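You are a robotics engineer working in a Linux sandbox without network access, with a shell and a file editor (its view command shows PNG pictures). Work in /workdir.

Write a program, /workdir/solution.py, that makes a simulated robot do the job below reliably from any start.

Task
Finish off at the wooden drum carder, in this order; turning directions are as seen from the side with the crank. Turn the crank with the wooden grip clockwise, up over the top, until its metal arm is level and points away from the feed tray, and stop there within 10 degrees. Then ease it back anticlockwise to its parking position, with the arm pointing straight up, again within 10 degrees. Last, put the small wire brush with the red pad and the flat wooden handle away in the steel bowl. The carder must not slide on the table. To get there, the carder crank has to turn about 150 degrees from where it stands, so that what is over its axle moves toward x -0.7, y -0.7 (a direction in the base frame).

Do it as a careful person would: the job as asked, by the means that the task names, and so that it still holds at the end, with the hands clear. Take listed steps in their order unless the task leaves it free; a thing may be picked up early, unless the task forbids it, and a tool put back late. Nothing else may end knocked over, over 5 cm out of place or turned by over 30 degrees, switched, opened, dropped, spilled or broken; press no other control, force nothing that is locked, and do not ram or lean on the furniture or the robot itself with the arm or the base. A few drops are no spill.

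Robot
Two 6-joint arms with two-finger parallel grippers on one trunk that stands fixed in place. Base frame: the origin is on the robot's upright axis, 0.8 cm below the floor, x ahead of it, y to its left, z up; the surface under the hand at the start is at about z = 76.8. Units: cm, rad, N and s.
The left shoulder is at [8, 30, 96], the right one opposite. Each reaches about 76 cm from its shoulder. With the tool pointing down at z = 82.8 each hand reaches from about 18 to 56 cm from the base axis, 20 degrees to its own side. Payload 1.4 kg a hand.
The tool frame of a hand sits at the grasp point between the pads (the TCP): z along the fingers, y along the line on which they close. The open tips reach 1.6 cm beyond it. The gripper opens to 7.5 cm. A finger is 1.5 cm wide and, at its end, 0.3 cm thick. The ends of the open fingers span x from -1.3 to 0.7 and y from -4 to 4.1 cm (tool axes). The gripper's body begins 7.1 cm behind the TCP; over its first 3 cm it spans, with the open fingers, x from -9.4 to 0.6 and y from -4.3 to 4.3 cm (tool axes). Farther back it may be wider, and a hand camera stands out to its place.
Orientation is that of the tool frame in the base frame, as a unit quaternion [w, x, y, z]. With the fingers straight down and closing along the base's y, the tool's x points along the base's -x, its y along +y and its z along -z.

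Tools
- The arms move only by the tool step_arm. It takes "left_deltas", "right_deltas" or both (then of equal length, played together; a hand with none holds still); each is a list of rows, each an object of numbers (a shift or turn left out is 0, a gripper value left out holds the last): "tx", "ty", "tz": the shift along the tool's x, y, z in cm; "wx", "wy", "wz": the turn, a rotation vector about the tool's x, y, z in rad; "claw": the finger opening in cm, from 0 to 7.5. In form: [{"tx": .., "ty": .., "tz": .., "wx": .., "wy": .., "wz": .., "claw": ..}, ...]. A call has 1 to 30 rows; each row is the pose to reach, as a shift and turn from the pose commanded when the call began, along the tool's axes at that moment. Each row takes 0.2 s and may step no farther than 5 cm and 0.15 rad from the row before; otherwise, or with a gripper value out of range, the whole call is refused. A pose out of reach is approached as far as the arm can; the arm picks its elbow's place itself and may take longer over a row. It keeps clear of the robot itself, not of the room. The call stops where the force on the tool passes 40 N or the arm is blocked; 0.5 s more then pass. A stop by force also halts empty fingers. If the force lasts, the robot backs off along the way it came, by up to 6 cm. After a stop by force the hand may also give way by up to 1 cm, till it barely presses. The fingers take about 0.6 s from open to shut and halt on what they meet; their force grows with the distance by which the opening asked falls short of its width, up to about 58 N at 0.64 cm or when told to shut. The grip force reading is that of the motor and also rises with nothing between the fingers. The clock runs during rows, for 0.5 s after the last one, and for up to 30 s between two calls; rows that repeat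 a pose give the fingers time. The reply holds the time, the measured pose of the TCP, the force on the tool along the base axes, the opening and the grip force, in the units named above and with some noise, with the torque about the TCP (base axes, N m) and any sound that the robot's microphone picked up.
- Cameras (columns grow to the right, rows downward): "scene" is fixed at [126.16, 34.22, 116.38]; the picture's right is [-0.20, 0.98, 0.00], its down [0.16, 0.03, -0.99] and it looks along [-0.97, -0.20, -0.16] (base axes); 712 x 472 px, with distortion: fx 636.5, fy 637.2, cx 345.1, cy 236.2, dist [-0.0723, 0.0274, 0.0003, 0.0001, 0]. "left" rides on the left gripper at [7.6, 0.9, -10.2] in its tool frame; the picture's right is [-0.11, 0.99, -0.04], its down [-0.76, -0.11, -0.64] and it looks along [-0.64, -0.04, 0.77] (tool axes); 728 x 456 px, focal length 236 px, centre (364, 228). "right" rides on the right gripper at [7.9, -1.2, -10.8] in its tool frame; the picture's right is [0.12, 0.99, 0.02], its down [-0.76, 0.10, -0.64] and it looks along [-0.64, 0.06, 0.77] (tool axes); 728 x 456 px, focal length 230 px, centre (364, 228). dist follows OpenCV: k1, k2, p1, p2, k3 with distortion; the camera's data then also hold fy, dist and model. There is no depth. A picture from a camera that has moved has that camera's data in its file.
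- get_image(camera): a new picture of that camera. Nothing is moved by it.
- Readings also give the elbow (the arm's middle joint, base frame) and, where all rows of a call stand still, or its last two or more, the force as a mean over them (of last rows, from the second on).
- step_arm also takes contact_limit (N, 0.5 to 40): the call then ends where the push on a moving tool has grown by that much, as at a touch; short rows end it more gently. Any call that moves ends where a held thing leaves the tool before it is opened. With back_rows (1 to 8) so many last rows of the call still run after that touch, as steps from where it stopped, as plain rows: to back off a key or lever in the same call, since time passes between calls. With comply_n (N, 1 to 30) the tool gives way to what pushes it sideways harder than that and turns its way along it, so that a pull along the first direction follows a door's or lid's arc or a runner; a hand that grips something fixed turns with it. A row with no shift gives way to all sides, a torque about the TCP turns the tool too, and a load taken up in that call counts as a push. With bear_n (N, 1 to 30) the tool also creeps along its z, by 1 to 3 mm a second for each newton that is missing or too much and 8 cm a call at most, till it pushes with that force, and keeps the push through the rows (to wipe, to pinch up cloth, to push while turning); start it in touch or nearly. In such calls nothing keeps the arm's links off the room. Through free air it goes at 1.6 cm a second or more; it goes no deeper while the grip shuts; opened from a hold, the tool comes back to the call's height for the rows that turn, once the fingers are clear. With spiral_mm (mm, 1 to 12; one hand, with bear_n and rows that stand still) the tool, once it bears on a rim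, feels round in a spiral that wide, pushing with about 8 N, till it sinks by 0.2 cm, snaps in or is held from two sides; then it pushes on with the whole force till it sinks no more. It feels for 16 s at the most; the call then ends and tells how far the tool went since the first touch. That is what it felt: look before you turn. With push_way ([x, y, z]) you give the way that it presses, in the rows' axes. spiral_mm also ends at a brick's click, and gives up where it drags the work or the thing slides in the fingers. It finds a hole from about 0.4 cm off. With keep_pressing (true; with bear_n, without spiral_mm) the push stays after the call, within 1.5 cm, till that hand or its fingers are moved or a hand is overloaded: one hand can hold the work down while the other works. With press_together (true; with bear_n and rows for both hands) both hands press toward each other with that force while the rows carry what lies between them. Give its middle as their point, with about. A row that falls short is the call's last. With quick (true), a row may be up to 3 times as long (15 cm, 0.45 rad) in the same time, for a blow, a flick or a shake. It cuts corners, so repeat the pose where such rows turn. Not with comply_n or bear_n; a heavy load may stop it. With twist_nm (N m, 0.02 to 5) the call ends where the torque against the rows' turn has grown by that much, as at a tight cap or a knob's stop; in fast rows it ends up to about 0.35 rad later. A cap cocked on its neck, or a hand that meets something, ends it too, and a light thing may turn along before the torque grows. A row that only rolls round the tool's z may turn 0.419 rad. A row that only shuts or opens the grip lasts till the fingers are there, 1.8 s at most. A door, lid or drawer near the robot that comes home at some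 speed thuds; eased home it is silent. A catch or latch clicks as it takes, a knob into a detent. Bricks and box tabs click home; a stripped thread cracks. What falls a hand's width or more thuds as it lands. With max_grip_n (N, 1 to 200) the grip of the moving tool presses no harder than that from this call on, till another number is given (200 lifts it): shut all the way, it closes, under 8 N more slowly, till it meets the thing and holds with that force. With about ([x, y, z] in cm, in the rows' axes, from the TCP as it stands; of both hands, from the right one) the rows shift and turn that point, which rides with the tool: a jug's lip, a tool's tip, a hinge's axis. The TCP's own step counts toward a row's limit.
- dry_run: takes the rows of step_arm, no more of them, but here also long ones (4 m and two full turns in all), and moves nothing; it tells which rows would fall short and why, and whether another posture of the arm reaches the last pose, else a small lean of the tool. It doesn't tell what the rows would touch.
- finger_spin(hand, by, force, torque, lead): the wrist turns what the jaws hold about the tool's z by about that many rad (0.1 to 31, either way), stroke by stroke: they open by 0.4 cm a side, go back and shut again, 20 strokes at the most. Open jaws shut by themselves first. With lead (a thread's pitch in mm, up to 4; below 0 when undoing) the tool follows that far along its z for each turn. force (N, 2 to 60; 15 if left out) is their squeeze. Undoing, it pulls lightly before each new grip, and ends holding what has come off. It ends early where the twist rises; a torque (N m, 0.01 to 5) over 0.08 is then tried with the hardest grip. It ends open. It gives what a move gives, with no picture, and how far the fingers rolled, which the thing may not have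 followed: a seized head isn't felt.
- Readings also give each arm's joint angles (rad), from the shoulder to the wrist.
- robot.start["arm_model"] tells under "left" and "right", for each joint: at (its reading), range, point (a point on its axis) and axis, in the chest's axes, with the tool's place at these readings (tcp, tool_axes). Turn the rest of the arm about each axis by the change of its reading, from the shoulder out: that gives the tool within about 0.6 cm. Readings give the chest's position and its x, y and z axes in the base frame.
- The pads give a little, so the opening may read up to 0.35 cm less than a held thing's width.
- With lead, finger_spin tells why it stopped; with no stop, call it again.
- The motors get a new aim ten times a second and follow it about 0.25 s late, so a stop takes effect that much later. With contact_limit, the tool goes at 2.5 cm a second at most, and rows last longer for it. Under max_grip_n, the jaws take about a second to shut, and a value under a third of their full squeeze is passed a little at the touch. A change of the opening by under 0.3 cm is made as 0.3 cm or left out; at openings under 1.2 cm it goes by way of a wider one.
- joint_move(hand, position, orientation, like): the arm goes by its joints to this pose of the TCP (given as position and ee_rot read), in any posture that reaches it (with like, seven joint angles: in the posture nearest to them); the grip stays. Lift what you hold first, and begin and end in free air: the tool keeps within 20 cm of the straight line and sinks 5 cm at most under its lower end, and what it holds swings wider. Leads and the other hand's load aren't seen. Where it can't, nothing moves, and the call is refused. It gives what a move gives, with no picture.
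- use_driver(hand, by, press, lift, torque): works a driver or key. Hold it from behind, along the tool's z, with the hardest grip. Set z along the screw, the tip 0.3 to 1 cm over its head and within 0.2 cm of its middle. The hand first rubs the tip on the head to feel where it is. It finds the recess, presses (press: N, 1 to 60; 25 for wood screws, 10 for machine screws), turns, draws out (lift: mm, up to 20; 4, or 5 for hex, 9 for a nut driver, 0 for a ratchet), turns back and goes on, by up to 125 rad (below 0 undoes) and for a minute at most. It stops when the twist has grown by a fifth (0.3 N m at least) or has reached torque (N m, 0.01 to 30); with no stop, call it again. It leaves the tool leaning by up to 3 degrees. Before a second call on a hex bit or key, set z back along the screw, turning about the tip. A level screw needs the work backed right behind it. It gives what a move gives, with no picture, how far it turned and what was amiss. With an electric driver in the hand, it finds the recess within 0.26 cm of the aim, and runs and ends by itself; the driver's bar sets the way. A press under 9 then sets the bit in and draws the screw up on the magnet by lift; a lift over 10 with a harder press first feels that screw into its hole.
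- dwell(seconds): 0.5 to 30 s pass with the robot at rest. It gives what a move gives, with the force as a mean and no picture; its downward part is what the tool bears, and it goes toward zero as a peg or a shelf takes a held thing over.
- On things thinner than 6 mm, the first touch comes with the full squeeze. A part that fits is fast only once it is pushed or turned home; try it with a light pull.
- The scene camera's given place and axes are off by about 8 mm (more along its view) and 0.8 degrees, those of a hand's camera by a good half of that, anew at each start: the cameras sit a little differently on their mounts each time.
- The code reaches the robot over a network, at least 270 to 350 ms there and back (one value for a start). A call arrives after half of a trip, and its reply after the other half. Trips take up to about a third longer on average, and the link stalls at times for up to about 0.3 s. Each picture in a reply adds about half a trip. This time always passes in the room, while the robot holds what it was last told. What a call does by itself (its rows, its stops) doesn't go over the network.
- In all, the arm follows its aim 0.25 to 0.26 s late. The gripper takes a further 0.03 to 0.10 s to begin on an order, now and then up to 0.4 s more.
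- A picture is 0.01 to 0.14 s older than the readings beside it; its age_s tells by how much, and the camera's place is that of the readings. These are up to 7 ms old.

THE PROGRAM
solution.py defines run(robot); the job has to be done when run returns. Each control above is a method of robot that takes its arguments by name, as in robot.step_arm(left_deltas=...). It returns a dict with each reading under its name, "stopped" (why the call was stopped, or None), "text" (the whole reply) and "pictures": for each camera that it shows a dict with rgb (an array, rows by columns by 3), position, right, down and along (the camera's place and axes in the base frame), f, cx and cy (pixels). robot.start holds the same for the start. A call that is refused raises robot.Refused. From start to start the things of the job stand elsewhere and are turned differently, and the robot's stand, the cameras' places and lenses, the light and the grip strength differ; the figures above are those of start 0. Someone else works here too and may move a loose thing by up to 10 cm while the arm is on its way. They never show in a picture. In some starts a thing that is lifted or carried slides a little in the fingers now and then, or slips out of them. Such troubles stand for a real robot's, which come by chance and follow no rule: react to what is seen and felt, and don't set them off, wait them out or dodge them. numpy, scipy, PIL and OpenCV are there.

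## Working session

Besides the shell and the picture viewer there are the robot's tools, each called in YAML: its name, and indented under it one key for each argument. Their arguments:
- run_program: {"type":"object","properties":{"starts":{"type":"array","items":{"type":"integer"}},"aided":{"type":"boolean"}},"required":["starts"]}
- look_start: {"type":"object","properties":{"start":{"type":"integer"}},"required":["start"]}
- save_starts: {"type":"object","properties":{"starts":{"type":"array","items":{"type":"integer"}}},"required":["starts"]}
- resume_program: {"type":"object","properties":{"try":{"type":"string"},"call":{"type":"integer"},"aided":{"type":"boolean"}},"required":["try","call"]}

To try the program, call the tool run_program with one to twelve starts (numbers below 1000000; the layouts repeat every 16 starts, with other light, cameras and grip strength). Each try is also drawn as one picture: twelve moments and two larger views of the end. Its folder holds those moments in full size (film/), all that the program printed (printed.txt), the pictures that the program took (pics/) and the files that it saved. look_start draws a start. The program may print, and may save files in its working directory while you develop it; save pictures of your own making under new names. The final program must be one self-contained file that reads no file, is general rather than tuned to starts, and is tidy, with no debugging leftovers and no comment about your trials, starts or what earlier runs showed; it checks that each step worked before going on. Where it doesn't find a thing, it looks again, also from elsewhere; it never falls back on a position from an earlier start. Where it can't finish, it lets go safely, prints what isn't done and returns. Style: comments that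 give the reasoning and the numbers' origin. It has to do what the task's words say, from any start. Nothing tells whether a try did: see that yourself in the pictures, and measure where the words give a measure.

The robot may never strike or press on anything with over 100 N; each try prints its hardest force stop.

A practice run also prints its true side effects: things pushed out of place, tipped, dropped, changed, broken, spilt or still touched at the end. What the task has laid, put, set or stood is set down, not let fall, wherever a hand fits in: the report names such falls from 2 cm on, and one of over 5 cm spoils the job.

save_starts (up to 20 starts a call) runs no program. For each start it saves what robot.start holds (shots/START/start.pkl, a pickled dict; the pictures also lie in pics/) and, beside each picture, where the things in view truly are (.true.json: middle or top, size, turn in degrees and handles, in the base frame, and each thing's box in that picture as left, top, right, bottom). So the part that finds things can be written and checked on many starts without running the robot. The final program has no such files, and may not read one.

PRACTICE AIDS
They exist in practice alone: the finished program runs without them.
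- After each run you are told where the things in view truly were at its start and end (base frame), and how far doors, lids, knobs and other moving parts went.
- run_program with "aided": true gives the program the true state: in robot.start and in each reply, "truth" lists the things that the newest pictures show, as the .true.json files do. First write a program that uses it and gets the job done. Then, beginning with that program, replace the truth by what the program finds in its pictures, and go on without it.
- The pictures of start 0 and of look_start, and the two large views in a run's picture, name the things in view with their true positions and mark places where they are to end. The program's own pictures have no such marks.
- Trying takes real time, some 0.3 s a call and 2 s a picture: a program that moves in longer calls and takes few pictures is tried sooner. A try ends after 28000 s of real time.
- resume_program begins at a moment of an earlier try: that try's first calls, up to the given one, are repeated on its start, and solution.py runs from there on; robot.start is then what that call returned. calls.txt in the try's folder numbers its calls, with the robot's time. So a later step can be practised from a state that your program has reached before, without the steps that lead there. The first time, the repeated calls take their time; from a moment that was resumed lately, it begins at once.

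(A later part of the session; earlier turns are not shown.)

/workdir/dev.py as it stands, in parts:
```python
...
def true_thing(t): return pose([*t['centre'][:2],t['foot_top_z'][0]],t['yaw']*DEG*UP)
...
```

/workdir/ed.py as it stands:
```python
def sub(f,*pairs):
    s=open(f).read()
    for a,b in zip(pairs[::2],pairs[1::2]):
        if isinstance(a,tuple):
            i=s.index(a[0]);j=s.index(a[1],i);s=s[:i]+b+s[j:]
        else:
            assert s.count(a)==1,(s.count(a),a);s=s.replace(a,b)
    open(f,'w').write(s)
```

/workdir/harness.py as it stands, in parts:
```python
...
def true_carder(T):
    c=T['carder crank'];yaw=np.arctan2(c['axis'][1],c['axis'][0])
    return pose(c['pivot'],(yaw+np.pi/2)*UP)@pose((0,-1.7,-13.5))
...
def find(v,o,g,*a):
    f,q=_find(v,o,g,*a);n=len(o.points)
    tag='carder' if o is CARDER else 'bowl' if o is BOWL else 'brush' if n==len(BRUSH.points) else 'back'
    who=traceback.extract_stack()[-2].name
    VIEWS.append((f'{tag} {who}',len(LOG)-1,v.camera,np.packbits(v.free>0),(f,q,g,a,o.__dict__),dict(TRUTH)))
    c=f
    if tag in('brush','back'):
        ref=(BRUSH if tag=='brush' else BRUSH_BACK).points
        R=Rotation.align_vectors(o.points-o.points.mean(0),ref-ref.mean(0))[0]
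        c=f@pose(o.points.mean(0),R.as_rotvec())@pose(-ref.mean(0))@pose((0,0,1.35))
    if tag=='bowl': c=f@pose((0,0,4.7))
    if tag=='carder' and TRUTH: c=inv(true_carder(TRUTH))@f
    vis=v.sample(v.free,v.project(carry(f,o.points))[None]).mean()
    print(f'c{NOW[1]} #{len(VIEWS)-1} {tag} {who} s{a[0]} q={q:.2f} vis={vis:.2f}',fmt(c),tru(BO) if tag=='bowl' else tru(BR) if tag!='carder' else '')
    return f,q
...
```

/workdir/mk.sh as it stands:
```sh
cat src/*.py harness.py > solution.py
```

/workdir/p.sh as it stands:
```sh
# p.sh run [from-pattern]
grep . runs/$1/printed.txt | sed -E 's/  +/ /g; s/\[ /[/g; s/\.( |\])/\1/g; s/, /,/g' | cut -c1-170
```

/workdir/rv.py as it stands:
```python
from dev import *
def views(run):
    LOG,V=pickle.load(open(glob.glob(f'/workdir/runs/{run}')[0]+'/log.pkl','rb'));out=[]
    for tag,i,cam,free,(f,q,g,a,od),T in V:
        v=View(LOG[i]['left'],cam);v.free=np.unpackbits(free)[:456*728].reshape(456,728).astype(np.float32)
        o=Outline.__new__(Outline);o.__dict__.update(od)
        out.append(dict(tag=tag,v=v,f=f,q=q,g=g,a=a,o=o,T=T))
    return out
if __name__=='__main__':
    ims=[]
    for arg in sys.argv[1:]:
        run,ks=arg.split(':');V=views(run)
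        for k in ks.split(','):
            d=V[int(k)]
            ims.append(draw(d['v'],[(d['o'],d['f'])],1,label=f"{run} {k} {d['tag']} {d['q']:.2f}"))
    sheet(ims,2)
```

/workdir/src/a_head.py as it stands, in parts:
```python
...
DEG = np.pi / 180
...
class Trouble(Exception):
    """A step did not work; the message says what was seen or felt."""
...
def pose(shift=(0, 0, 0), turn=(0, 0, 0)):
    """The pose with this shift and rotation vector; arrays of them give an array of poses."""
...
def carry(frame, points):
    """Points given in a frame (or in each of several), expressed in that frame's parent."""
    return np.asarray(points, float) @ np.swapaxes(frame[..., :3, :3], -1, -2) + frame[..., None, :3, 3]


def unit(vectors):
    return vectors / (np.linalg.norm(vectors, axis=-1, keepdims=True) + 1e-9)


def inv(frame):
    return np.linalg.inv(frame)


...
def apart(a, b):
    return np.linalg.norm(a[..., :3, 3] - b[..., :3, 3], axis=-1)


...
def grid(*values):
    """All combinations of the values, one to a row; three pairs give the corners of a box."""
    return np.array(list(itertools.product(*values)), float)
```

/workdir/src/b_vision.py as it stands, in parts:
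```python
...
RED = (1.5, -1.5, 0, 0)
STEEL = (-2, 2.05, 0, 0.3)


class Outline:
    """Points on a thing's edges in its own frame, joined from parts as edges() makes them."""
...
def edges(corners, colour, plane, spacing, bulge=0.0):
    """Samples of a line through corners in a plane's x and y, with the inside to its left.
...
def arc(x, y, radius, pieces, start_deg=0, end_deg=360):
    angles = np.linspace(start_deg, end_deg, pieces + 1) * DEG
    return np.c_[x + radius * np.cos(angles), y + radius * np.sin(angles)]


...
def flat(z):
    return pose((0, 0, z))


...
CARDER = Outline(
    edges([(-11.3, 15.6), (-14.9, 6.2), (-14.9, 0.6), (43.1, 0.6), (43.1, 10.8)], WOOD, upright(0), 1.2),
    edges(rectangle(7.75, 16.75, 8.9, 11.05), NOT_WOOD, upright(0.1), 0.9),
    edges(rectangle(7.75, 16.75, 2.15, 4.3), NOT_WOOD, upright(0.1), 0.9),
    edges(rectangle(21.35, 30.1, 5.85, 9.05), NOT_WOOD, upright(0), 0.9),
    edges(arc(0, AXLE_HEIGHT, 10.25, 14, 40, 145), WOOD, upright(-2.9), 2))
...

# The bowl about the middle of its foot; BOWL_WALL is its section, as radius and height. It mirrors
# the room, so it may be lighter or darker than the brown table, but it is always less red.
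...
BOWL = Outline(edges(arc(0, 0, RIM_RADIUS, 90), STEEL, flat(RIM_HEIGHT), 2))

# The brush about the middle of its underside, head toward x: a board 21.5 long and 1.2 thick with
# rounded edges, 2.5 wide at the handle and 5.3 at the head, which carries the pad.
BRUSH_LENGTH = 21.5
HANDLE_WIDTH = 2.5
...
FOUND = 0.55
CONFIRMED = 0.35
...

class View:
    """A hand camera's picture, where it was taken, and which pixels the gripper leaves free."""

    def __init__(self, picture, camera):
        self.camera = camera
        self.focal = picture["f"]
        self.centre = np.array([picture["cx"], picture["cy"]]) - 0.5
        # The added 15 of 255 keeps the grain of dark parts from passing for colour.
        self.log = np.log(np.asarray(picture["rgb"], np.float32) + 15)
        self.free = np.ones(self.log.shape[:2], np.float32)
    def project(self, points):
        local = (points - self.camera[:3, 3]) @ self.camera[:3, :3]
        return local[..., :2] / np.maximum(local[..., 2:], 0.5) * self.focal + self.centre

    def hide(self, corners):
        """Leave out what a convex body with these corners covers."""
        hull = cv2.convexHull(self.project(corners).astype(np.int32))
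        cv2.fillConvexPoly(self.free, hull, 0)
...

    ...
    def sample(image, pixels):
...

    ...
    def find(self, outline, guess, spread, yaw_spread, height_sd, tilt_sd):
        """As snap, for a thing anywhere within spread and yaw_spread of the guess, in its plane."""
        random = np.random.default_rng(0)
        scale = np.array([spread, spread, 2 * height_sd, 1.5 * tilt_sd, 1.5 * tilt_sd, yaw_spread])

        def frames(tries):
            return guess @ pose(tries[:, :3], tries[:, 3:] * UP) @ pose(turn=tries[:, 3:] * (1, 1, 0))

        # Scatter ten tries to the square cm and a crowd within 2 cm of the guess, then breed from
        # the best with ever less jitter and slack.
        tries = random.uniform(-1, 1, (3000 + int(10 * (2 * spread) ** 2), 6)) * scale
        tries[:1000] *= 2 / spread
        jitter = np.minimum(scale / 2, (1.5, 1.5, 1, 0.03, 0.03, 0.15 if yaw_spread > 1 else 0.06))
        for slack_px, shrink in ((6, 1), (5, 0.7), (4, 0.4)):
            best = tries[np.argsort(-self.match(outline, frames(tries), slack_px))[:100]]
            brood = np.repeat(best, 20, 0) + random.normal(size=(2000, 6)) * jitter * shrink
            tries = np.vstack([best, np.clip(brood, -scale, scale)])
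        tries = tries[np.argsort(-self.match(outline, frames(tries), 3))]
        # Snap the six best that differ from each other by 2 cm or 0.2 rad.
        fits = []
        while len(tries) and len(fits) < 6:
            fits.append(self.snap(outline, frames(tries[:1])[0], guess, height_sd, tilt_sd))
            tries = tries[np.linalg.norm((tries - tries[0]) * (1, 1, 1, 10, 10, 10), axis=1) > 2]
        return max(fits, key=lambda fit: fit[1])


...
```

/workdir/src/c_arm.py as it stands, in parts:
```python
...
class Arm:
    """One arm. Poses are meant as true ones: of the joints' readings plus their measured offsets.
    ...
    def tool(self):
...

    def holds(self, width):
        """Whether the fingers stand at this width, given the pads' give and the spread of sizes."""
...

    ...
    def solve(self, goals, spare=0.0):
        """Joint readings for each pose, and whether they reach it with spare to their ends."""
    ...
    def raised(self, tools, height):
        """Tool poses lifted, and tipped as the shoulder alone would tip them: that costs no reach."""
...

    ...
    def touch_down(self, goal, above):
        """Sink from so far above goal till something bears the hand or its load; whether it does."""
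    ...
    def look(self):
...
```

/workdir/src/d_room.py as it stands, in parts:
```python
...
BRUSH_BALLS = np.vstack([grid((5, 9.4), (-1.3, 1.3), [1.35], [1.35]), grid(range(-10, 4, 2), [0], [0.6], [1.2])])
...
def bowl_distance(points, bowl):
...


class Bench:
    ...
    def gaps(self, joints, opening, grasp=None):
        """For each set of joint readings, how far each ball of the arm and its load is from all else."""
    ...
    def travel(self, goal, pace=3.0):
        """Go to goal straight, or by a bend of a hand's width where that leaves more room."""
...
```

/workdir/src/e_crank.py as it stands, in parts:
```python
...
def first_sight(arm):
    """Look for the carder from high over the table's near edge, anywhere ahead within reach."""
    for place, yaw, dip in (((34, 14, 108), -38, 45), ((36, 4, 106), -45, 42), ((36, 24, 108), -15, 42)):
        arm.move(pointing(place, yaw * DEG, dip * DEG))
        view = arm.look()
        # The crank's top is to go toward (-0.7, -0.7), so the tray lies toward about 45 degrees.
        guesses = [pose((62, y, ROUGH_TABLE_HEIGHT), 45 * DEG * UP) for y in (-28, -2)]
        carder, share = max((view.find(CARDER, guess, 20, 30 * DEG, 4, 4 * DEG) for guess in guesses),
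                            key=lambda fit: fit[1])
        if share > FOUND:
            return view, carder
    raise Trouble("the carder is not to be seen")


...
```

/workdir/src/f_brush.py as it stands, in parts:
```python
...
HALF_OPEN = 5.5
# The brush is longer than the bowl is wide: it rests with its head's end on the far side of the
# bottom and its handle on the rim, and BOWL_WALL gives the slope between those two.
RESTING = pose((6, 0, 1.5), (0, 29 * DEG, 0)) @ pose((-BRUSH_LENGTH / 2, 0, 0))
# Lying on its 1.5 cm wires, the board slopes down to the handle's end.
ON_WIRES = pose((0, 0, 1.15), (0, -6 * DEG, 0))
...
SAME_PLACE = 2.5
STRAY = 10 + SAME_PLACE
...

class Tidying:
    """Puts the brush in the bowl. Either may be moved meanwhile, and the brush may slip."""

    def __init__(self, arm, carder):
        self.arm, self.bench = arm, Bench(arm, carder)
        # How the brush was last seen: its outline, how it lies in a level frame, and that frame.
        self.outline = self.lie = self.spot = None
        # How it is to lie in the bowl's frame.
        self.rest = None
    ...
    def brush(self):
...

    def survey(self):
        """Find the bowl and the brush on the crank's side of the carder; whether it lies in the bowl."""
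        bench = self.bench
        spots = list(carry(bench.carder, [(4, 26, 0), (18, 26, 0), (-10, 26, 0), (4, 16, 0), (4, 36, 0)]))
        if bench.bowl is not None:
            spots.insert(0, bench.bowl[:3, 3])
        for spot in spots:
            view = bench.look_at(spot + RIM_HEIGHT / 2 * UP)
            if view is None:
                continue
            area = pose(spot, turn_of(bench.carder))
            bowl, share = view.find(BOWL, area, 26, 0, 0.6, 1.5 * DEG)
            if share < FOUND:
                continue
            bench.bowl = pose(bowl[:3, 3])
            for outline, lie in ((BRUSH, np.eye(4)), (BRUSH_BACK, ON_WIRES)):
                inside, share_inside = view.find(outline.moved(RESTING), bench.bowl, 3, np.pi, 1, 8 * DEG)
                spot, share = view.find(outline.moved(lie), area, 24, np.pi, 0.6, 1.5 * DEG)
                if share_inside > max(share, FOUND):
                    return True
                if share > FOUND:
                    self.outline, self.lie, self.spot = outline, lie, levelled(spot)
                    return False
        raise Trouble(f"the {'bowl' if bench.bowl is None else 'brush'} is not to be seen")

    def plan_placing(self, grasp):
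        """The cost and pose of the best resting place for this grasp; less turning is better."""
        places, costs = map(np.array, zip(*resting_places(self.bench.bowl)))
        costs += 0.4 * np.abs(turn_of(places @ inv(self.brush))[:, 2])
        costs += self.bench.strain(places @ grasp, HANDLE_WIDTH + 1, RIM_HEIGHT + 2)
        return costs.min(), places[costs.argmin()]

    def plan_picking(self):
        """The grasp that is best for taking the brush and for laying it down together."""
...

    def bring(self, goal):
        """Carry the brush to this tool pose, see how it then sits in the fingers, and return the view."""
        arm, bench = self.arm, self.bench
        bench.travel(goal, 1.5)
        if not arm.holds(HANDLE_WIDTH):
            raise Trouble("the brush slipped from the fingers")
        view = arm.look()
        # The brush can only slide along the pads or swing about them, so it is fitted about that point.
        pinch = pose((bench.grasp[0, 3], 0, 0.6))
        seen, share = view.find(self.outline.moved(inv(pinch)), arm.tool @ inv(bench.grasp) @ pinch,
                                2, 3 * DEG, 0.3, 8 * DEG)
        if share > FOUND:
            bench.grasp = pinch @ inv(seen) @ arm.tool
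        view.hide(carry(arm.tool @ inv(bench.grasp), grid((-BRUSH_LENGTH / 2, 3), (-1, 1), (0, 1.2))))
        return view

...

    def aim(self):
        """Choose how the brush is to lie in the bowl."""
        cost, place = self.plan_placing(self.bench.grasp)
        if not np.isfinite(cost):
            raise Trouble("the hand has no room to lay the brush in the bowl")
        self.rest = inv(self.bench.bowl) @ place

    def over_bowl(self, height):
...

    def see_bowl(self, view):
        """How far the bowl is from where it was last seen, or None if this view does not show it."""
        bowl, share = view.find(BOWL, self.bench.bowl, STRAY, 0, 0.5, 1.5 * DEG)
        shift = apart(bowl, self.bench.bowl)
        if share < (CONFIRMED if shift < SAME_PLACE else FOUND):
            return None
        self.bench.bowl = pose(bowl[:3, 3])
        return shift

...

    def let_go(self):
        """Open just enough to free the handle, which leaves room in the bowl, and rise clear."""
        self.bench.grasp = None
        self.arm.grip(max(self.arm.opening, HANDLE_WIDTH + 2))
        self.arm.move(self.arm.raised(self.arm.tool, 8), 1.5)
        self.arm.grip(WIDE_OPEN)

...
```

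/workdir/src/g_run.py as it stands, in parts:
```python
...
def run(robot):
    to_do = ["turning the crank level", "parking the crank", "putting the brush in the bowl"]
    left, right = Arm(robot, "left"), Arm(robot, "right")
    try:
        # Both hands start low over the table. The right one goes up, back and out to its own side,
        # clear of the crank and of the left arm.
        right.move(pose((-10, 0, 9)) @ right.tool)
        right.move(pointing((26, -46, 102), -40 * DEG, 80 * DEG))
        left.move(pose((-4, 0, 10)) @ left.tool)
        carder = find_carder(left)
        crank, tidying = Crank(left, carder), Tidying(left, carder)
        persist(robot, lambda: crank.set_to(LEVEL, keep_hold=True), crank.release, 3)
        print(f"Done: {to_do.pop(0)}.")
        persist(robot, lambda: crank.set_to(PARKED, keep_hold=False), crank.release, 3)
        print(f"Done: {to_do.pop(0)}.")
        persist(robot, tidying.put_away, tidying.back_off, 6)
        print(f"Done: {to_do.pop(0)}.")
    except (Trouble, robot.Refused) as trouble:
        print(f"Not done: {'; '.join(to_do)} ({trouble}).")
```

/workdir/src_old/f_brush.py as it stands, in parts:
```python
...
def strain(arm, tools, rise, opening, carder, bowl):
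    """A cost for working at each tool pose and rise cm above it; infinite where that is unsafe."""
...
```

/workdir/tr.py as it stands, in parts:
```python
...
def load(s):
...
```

View /workdir/runs/007_start11/film.png

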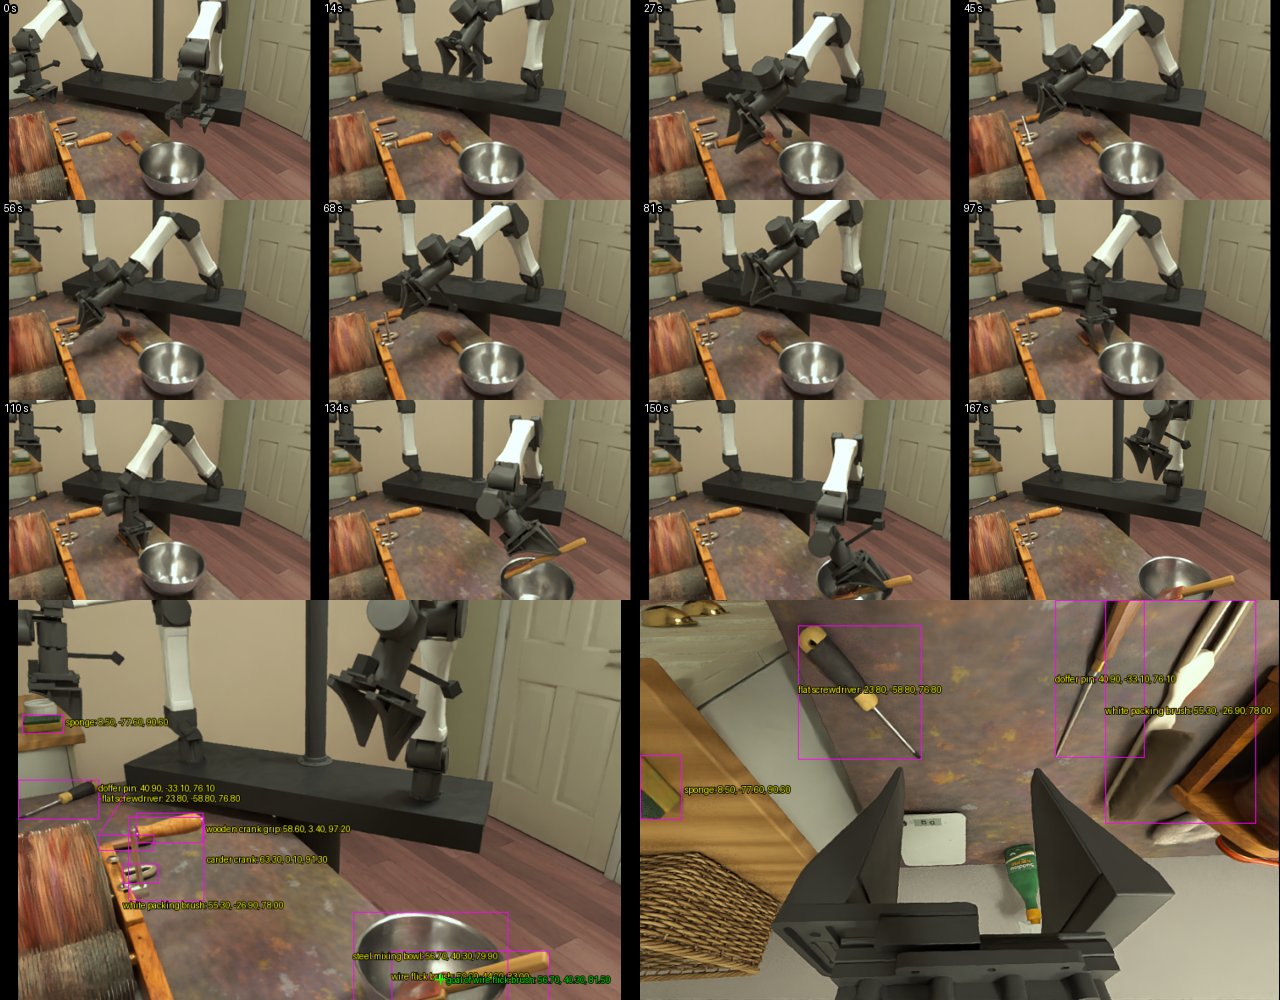

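```bash
cd /workdir && python3 - <<'E'
import pickle
C=pickle.load(open('runs/007_start5/calls.pkl','rb'))
for a in (56,90,109,130,149):
  for i in range(a-3,a+4):
    c=C[i]
    if c['time_s'] and (i<a+2 or a==109): print(i,c['time_s'],c['left_position'],c['left_ft_force'],c['left_grip_width'])
  print()
E
sh p.sh 007_start5 | grep turn_to; python3 rv.py 007_start5:14,28,39 007_start11:26
```

```text
53 103.4 [34.89, -8.93, 77.94] [3.9, -7.1, 2.8] 5.46
54 104.6 [34.86, -8.95, 77.92] [2.2, -4.4, 4.0] 5.46
55 105.9 [35.0, -9.03, 77.97] [4.8, -8.7, 1.4] 5.46
56 108.0 [34.9, -8.99, 77.95] [3.2, -4.0, 2.6] 2.32
57 109.6 [34.8, -8.67, 81.25] [5.0, -7.4, -0.5] 2.32

87 161.6 [34.68, -8.95, 77.89] [-3.0, 6.0, 2.9] 5.49
88 162.6 [34.68, -8.98, 77.9] [-2.0, 3.4, 4.9] 5.49
89 163.9 [34.64, -8.98, 77.96] [-3.5, 6.5, 0.8] 5.5
90 166.1 [34.63, -8.97, 77.94] [-3.2, 5.2, 1.5] 2.34
91 168.4 [34.68, -8.88, 81.44] [-0.4, 1.3, -1.0] 0.0

106 198.3 [34.62, -9.03, 77.88] [-3.1, 7.0, 2.6] 5.5
107 199.3 [34.62, -9.04, 77.87] [-1.9, 2.3, 3.5] 5.49
108 200.5 [34.68, -9.27, 77.93] [2.4, -3.4, 2.4] 5.49
109 202.6 [34.7, -9.38, 77.92] [1.1, -1.0, 1.8] 2.34
110 204.3 [34.63, -9.11, 81.16] [6.1, -8.5, -1.7] 2.46
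112 206.7 [34.61, -9.05, 81.46] [-0.3, 1.8, 0.4] 0.0

127 236.8 [35.45, -9.18, 77.96] [-0.3, -0.4, 1.2] 5.5
128 237.9 [35.46, -9.21, 77.87] [0.6, 0.7, 4.1] 5.49
129 239.2 [35.38, -9.2, 78.03] [-2.7, 5.1, 0.2] 5.5
130 241.3 [35.3, -9.22, 78.02] [-2.5, 5.1, 1.6] 2.32
131 243.2 [35.19, -9.0, 81.47] [0.2, -1.2, -0.2] 0.0

146 272.6 [36.79, -8.17, 78.11] [0.2, -0.3, 1.5] 5.46
147 273.7 [36.82, -8.19, 78.0] [0.2, 0.6, 4.0] 5.46
148 274.9 [36.72, -8.15, 78.06] [-2.4, 3.9, 0.9] 5.46
149 276.9 [36.69, -8.13, 78.06] [-3.2, 5.3, 0.9] 2.34
150 278.7 [36.65, -7.68, 81.14] [6.3, -10.0, -2.1] 2.34

c28 turn_to -89.1 TRUE -89.3 open 2.59 offs [0 0.36 0.14 0.21 -0.58 0.23]
c37 turn_to 0.0 TRUE -2.4 open 2.59 offs [0 0.36 0.14 0.21 -0.58 0.23]
```

View /workdir/v/a.png

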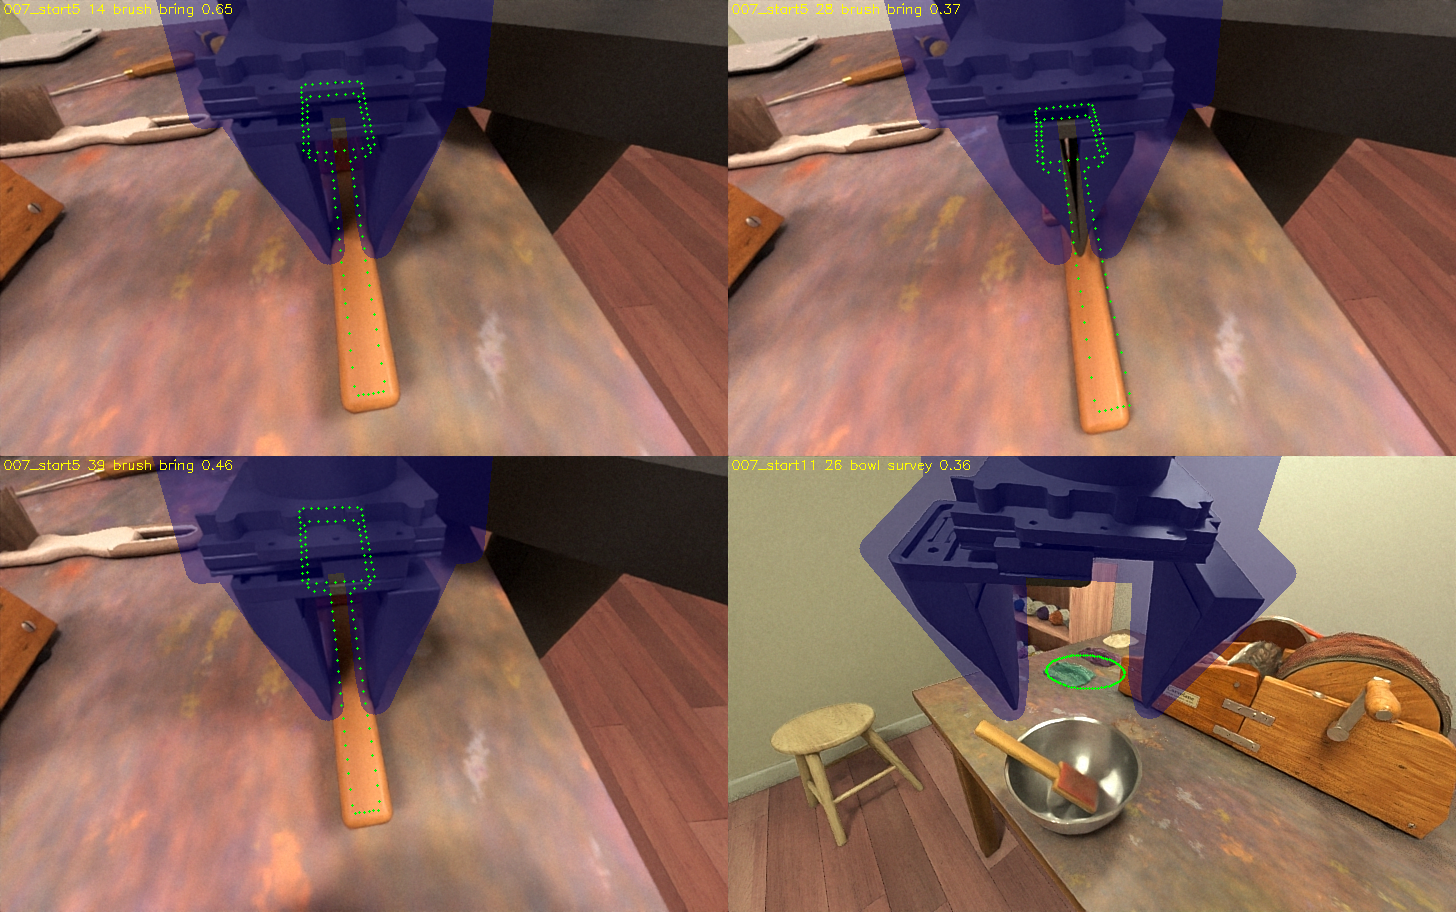

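```bash
cd /workdir && python3 - <<'E'
from ed import sub
sub('src/b_vision.py',
"""STEEL = (-2, 2.05, 0, 0.3)
""","""GREY = (-2, 2.05, 0, 0.3)
BRIGHT = (-0.3, 0.8, 0.3, 0.1)
DARK = (-0.3, -0.3, -0.2, 0.1)
""",
("# The bowl about the middle","# The brush about the"),'''# The bowl about the middle of its foot; BOWL_WALL is its section, as radius and height. It has two
# looks: in the light its rolled rim is a bright ring, in the hand's shadow just greyer than the table.
BOWL_WALL = np.array([(0, 0.2), (4.4, 0.2), (6.2, 1.1), (7.7, 2.8), (8.7, 5.3), (9.2, 9.3), (9.8, 9.4)])
RIM_RADIUS, RIM_HEIGHT = BOWL_WALL[-1]
LIT_BOWL = Outline(edges(arc(0, 0, RIM_RADIUS, 60), BRIGHT, flat(RIM_HEIGHT), 2),
                   edges(arc(0, 0, 9.35, 40), DARK, flat(9.15), 2))
SHADED_BOWL = Outline(edges(arc(0, 0, RIM_RADIUS, 80), GREY, flat(RIM_HEIGHT), 2))

''',
"return max(fits, key=lambda fit: fit[1])","return best_fit(fits)",
"""class View:
""","""def best_fit(fits):
    return max(fits, key=lambda fit: fit[1])


class View:
""")
sub('src/e_crank.py',("        carder, share = max((view.find","        if share > FOUND"),"""        carder, share = best_fit(view.find(CARDER, guess, 20, 30 * DEG, 4, 4 * DEG) for guess in guesses)
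""")
sub('src/f_brush.py',
("# The brush is longer than","# Lying on its"),'''# The brush is longer than the bowl is wide: it rests with its head's end at the far edge of the flat
# bottom and its handle on the rim, and BOWL_WALL gives the slope between those two.
RESTING = pose((4.3, 0, 0.4), (0, 34 * DEG, 0)) @ pose((-BRUSH_LENGTH / 2, 0, 0))
# Carried this far above that, it clears the rim even if it swings head down in the fingers.
CARRY_RISE = 14.5
''',
"""            bowl, share = view.find(BOWL, area, 26, 0, 0.6, 1.5 * DEG)
""","""            bowl, share = find_bowl(view, area, 26)
""",
"            bench.bowl = pose(bowl[:3, 3])\n            for","            bench.bowl = bowl\n            for",
"HANDLE_WIDTH + 1, RIM_HEIGHT + 2)","HANDLE_WIDTH + 1, CARRY_RISE)",
"""class Tidying:""",'''def find_bowl(view, guess, spread):
    """As View.find, for the bowl in either look. It is round, so its pose is left unturned."""
    bowl, share = best_fit(view.find(look, guess, spread, 0, 0.6, 1.5 * DEG) for look in (LIT_BOWL, SHADED_BOWL))
    return pose(bowl[:3, 3]), share


class Tidying:''',
("    def bring(","    def aim("),'''    def bring(self, goal):
        """Carry the brush to this tool pose, gently, as only the fingertips hold it."""
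        self.bench.travel(goal, 1.2)
        if not self.arm.holds(HANDLE_WIDTH):
            raise Trouble("the brush slipped from the fingers")

    def look_past_brush(self):
        view = self.arm.look()
        handle = grid((-BRUSH_LENGTH / 2, 3), (-HANDLE_WIDTH / 2, HANDLE_WIDTH / 2), [0.6])
        view.hide(carry(self.arm.tool @ inv(self.bench.grasp), handle))
        return view

''',
("    def see_bowl(","    def let_go("),'''    def see_bowl(self):
        """Look at the bowl past the held brush: it is "there" as last seen, "moved" or "hidden"."""
        bowl, share = find_bowl(self.look_past_brush(), self.bench.bowl, STRAY)
        stays = apart(bowl, self.bench.bowl) < SAME_PLACE
        if share < (CONFIRMED if stays else FOUND):
            return "hidden"
        self.bench.bowl = bowl
        return "there" if stays else "moved"

    def sight_bowl(self):
        """As see_bowl, from a place near the way where the rim shows beside the fingers and the brush."""
        arm, bench = self.arm, self.bench
        view, over = self.look_past_brush(), self.over_bowl(CARRY_RISE)
        tools = pose(grid(range(-21, 22, 3), range(-21, 22, 3), [0])) @ over
        rims = carry(arm.tool @ inv(tools) @ bench.bowl, SHADED_BOWL.points)
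        # Another tenth of the rim in view is worth a detour of 3 cm.
        worth = view.sample(view.free, view.project(rims)).mean((1, 2))
        worth -= (apart(tools, arm.tool) + apart(tools, over)) / 30
        joints, reached = arm.solve(tools, 0.04)
        usable = reached & (bench.gaps(joints, arm.opening, bench.grasp).min(1) > 2)
        for _ in range(4):
            if not usable.any():
                break
            vantage = tools[usable][worth[usable].argmax()]
            self.bring(vantage)
            sighting = self.see_bowl()
            if sighting != "hidden":
                return sighting
            usable &= apart(tools, vantage) > 7
        raise Trouble("the bowl is not to be seen from above")

    def descend(self):
        """Lower the brush into the bowl's mouth, unless the bowl moves; returns the last sighting."""
        for height in (CARRY_RISE, RIM_HEIGHT + 1, 5):
            self.bring(self.over_bowl(height))
            sighting = self.see_bowl()
            if sighting == "moved":
                break
        return sighting

    def place(self):
        arm, sighting = self.arm, None
        for _ in range(4):
            self.aim()
            self.bring(arm.raised(arm.tool, self.over_bowl(CARRY_RISE)[2, 3] - arm.tool[2, 3]))
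            # Found unmoved after it did not show from right above, the bowl is only hard to see there.
            only_dim = self.sight_bowl() == "there" and sighting == "hidden"
            self.aim()
            sighting = self.descend()
            if sighting == "there" or (sighting == "hidden" and only_dim):
                if not arm.touch_down(self.over_bowl(0), 3.4):
                    raise Trouble("the brush did not meet the bowl")
                return self.let_go()
        raise Trouble("the bowl does not stay in its place")

''')
sub('src/g_run.py',"tidying.back_off, 6","tidying.back_off, 12")
sub('harness.py',"if o is BOWL","if o in(LIT_BOWL,SHADED_BOWL)","    who=traceback.extract_stack()[-2].name\n","    who=[x.name for x in traceback.extract_stack() if x.name not in('<genexpr>','best_fit','find_bowl')][-2]\n")
E
sh mk.sh
cat > t9.py <<'E'
# offline planner check on all layouts
from dev import *
from multiprocessing import Pool
class R:
    def __init__(s,st): s.start=st
def job(s):
    st,T=load(s);arm=Arm(R(st),'left');td=Tidying(arm,true_carder(T));rng=np.random.default_rng(s);out=[]
    for k in range(7):
        arm.offsets=rng.normal(size=6)*np.array([0,.3,.3,3,1.5,2])*DEG*(k>0)
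        d=unit(rng.normal(size=3)*(1,1,0))*rng.uniform(6,10)
        td.bench.bowl=pose(true_thing(T['steel mixing bowl'])[:3,3]+d*(k in(5,6)));td.spot=pose(d*(k in(2,3,4)))@true_thing(T['wire flick brush']);td.lie=np.eye(4)
        if (bowl_distance(carry(td.spot,BRUSH_BALLS[:,:3]),td.bench.bowl)-BRUSH_BALLS[:,3]).min()<0: out.append('overlap');continue
        try:
            g=td.plan_picking();c,p=td.plan_placing(g);e=Rotation.from_matrix(g[:3,:3]).as_euler('ZYX',degrees=True);f=Rotation.from_matrix(p[:3,:3]).as_euler('ZYX',degrees=True)
            out.append(f"x{g[0,3]:.0f} y{e[0]%360:.0f} l{e[1]:.0f} c{e[2]%360-180:.0f} {td.bench.strain((td.brush@g)[None],HALF_OPEN,8)[0]:.1f}>{f[0]:.0f},{f[2]:.0f} {c:.1f}")
        except Trouble: out.append(f'NONE{d.round()}')
    return out
with Pool(2) as p:
    for s,o in enumerate(p.map(job,range(16))): print(s,' | '.join(o))
E
export OMP_NUM_THREADS=1; time python3 t9.py
```

```text
0 x-0 y360 l-8 c0 0.0>-150,0 0.0 | x-3 y180 l-8 c0 2.0>-105,0 0.7 | x-3 y180 l-8 c0 0.0>-105,0 0.7 | x-3 y180 l-8 c0 0.0>-105,0 0.7 | overlap | x-0 y360 l-8 c0 0.0>-135,10 0.7 | x-2 y360 l0 c0 0.0>-135,10 1.1
1 x-3 y180 l-8 c0 0.0>-135,0 0.5 | x-3 y180 l-8 c0 0.0>-120,0 0.5 | x-3 y180 l-8 c0 0.0>-135,0 0.4 | x-3 y180 l-8 c0 0.0>-120,0 0.5 | overlap | x-3 y180 l-8 c0 0.0>-120,0 0.5 | x-3 y180 l-8 c0 0.3>-135,0 0.4
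2 x-3 y180 l0 c-8 0.2>-120,0 0.9 | x-3 y180 l0 c-8 0.2>-120,0 0.8 | x-3 y181 l-8 c-8 0.3>-120,0 0.9 | x-3 y180 l0 c-8 0.0>-120,0 0.9 | x-3 y180 l0 c-8 0.0>-120,0 1.2 | x-3 y177 l20 c-9 0.1>-90,20 3.9 | x-3 y182 l-8 c-16 3.6>-120,-10 1.2
3 x-3 y180 l-8 c0 0.2>-120,0 0.4 | x-3 y180 l-8 c0 0.2>-120,0 0.4 | x-3 y180 l-8 c0 1.9>-120,0 0.4 | x-3 y183 l20 c9 0.5>-120,10 1.0 | overlap | x-3 y180 l-8 c0 2.0>-120,0 0.4 | x-3 y180 l-8 c0 0.0>-120,0 0.4
4 x-3 y180 l-8 c0 0.0>-120,0 0.5 | x-3 y180 l-8 c0 0.0>-120,0 0.5 | x-3 y180 l0 c0 0.0>-120,0 0.6 | x-3 y180 l0 c-8 0.0>-120,0 0.9 | x-3 y180 l-8 c0 0.0>-120,0 0.5 | x-3 y180 l-8 c0 0.0>-120,0 0.5 | x-3 y180 l-8 c0 0.0>-120,0 0.5
5 x-3 y180 l-8 c0 0.0>-135,0 0.4 | x-3 y180 l-8 c0 0.0>-135,0 0.4 | x-3 y181 l10 c8 0.1>-135,10 1.0 | x-3 y180 l10 c0 0.5>-135,0 0.7 | x-3 y179 l10 c-8 0.0>-135,-10 0.9 | x-3 y179 l10 c-8 0.0>-120,10 1.6 | x-3 y179 l10 c-8 0.0>-120,10 1.6
6 x-3 y180 l-8 c0 0.0>-120,0 0.5 | x-3 y180 l-8 c0 0.0>-120,0 0.5 | x-3 y180 l-8 c0 0.0>-120,0 0.5 | x-3 y180 l-8 c0 0.0>-120,0 0.5 | x-3 y180 l-8 c0 0.4>-120,0 0.5 | x-3 y180 l-8 c0 0.0>-120,0 0.5 | x-3 y180 l-8 c0 0.5>-120,0 0.5
7 x-3 y181 l-8 c-8 0.3>-120,0 0.8 | x-3 y181 l-8 c-8 0.3>-120,0 0.8 | x-3 y180 l0 c0 0.0>-120,10 1.1 | x-3 y181 l-8 c-8 0.3>-120,0 0.8 | overlap | x-3 y180 l0 c0 0.0>-105,10 1.1 | x-3 y179 l10 c-8 0.0>-105,10 1.9
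8 x-3 y181 l-8 c-8 0.3>-135,0 0.7 | x-3 y181 l-8 c-8 0.3>-135,0 0.7 | x-3 y180 l-8 c0 0.1>-135,0 0.5 | x-3 y182 l-8 c-16 1.3>-135,-10 1.2 | overlap | x-3 y180 l10 c0 0.0>-135,0 0.8 | overlap
9 x-3 y180 l-8 c0 0.0>-120,0 0.4 | x-3 y180 l-8 c0 0.0>-120,0 0.4 | x-3 y180 l0 c0 0.2>-120,0 0.5 | x-3 y181 l-8 c-8 1.1>-120,0 0.7 | x-3 y180 l-8 c0 0.0>-120,0 0.4 | x-3 y180 l0 c0 0.0>-120,10 1.0 | x-3 y180 l10 c0 0.6>-120,0 0.7
10 x-3 y180 l-8 c0 0.0>-120,0 0.4 | x-3 y180 l-8 c0 0.0>-120,0 0.4 | x-3 y180 l-8 c0 0.3>-120,0 0.4 | overlap | x-3 y180 l0 c-8 0.0>-120,-10 0.8 | overlap | overlap
11 x-3 y180 l-8 c0 0.0>-105,0 0.5 | x-3 y180 l-8 c0 0.0>-105,0 0.5 | x-3 y180 l-8 c0 0.0>-105,0 0.5 | overlap | x-3 y180 l-8 c0 0.0>-105,0 0.5 | x-3 y180 l-8 c0 0.0>-105,0 0.5 | x-3 y180 l0 c0 0.0>-105,10 1.1
12 x-3 y180 l-8 c0 0.0>-120,0 0.4 | x-3 y180 l-8 c0 0.0>-120,0 0.4 | x-3 y180 l-8 c0 0.0>-120,0 0.4 | x-3 y180 l10 c0 0.0>-120,0 0.7 | x-3 y180 l-8 c0 0.0>-120,0 0.4 | x-3 y180 l-8 c0 0.0>-120,0 0.7 | x-3 y180 l-8 c0 0.0>-120,0 0.4
13 x-3 y180 l-8 c0 0.0>-120,0 0.6 | x-3 y180 l-8 c0 0.0>-120,0 0.6 | x-3 y180 l-8 c0 0.0>-120,0 0.6 | x-3 y180 l-8 c0 0.0>-120,0 0.6 | x-3 y180 l-8 c0 0.0>-120,0 0.6 | x-3 y180 l-8 c0 0.0>-105,0 0.7 | x-3 y180 l-8 c0 1.3>-135,0 0.6
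14 x-3 y180 l-8 c0 0.0>-120,0 0.8 | x-3 y180 l-8 c0 0.0>-120,0 0.8 | x-3 y180 l0 c-8 0.0>-120,0 1.0 | x-3 y180 l-8 c0 1.5>-120,0 0.7 | overlap | x-3 y179 l-8 c8 0.9>75,0 1.6 | overlap
15 x-3 y180 l-8 c0 0.0>-120,0 0.4 | x-3 y180 l-8 c0 0.0>-120,0 0.6 | x-3 y180 l-8 c0 0.0>-120,0 0.4 | overlap | x-3 y180 l-8 c0 0.8>-120,0 0.8 | x-3 y179 l10 c-8 0.2>-105,10 1.6 | x-3 y180 l10 c0 0.0>-105,20 3.0
real	0m21.767s
user	0m39.973s
sys	0m0.132s
```

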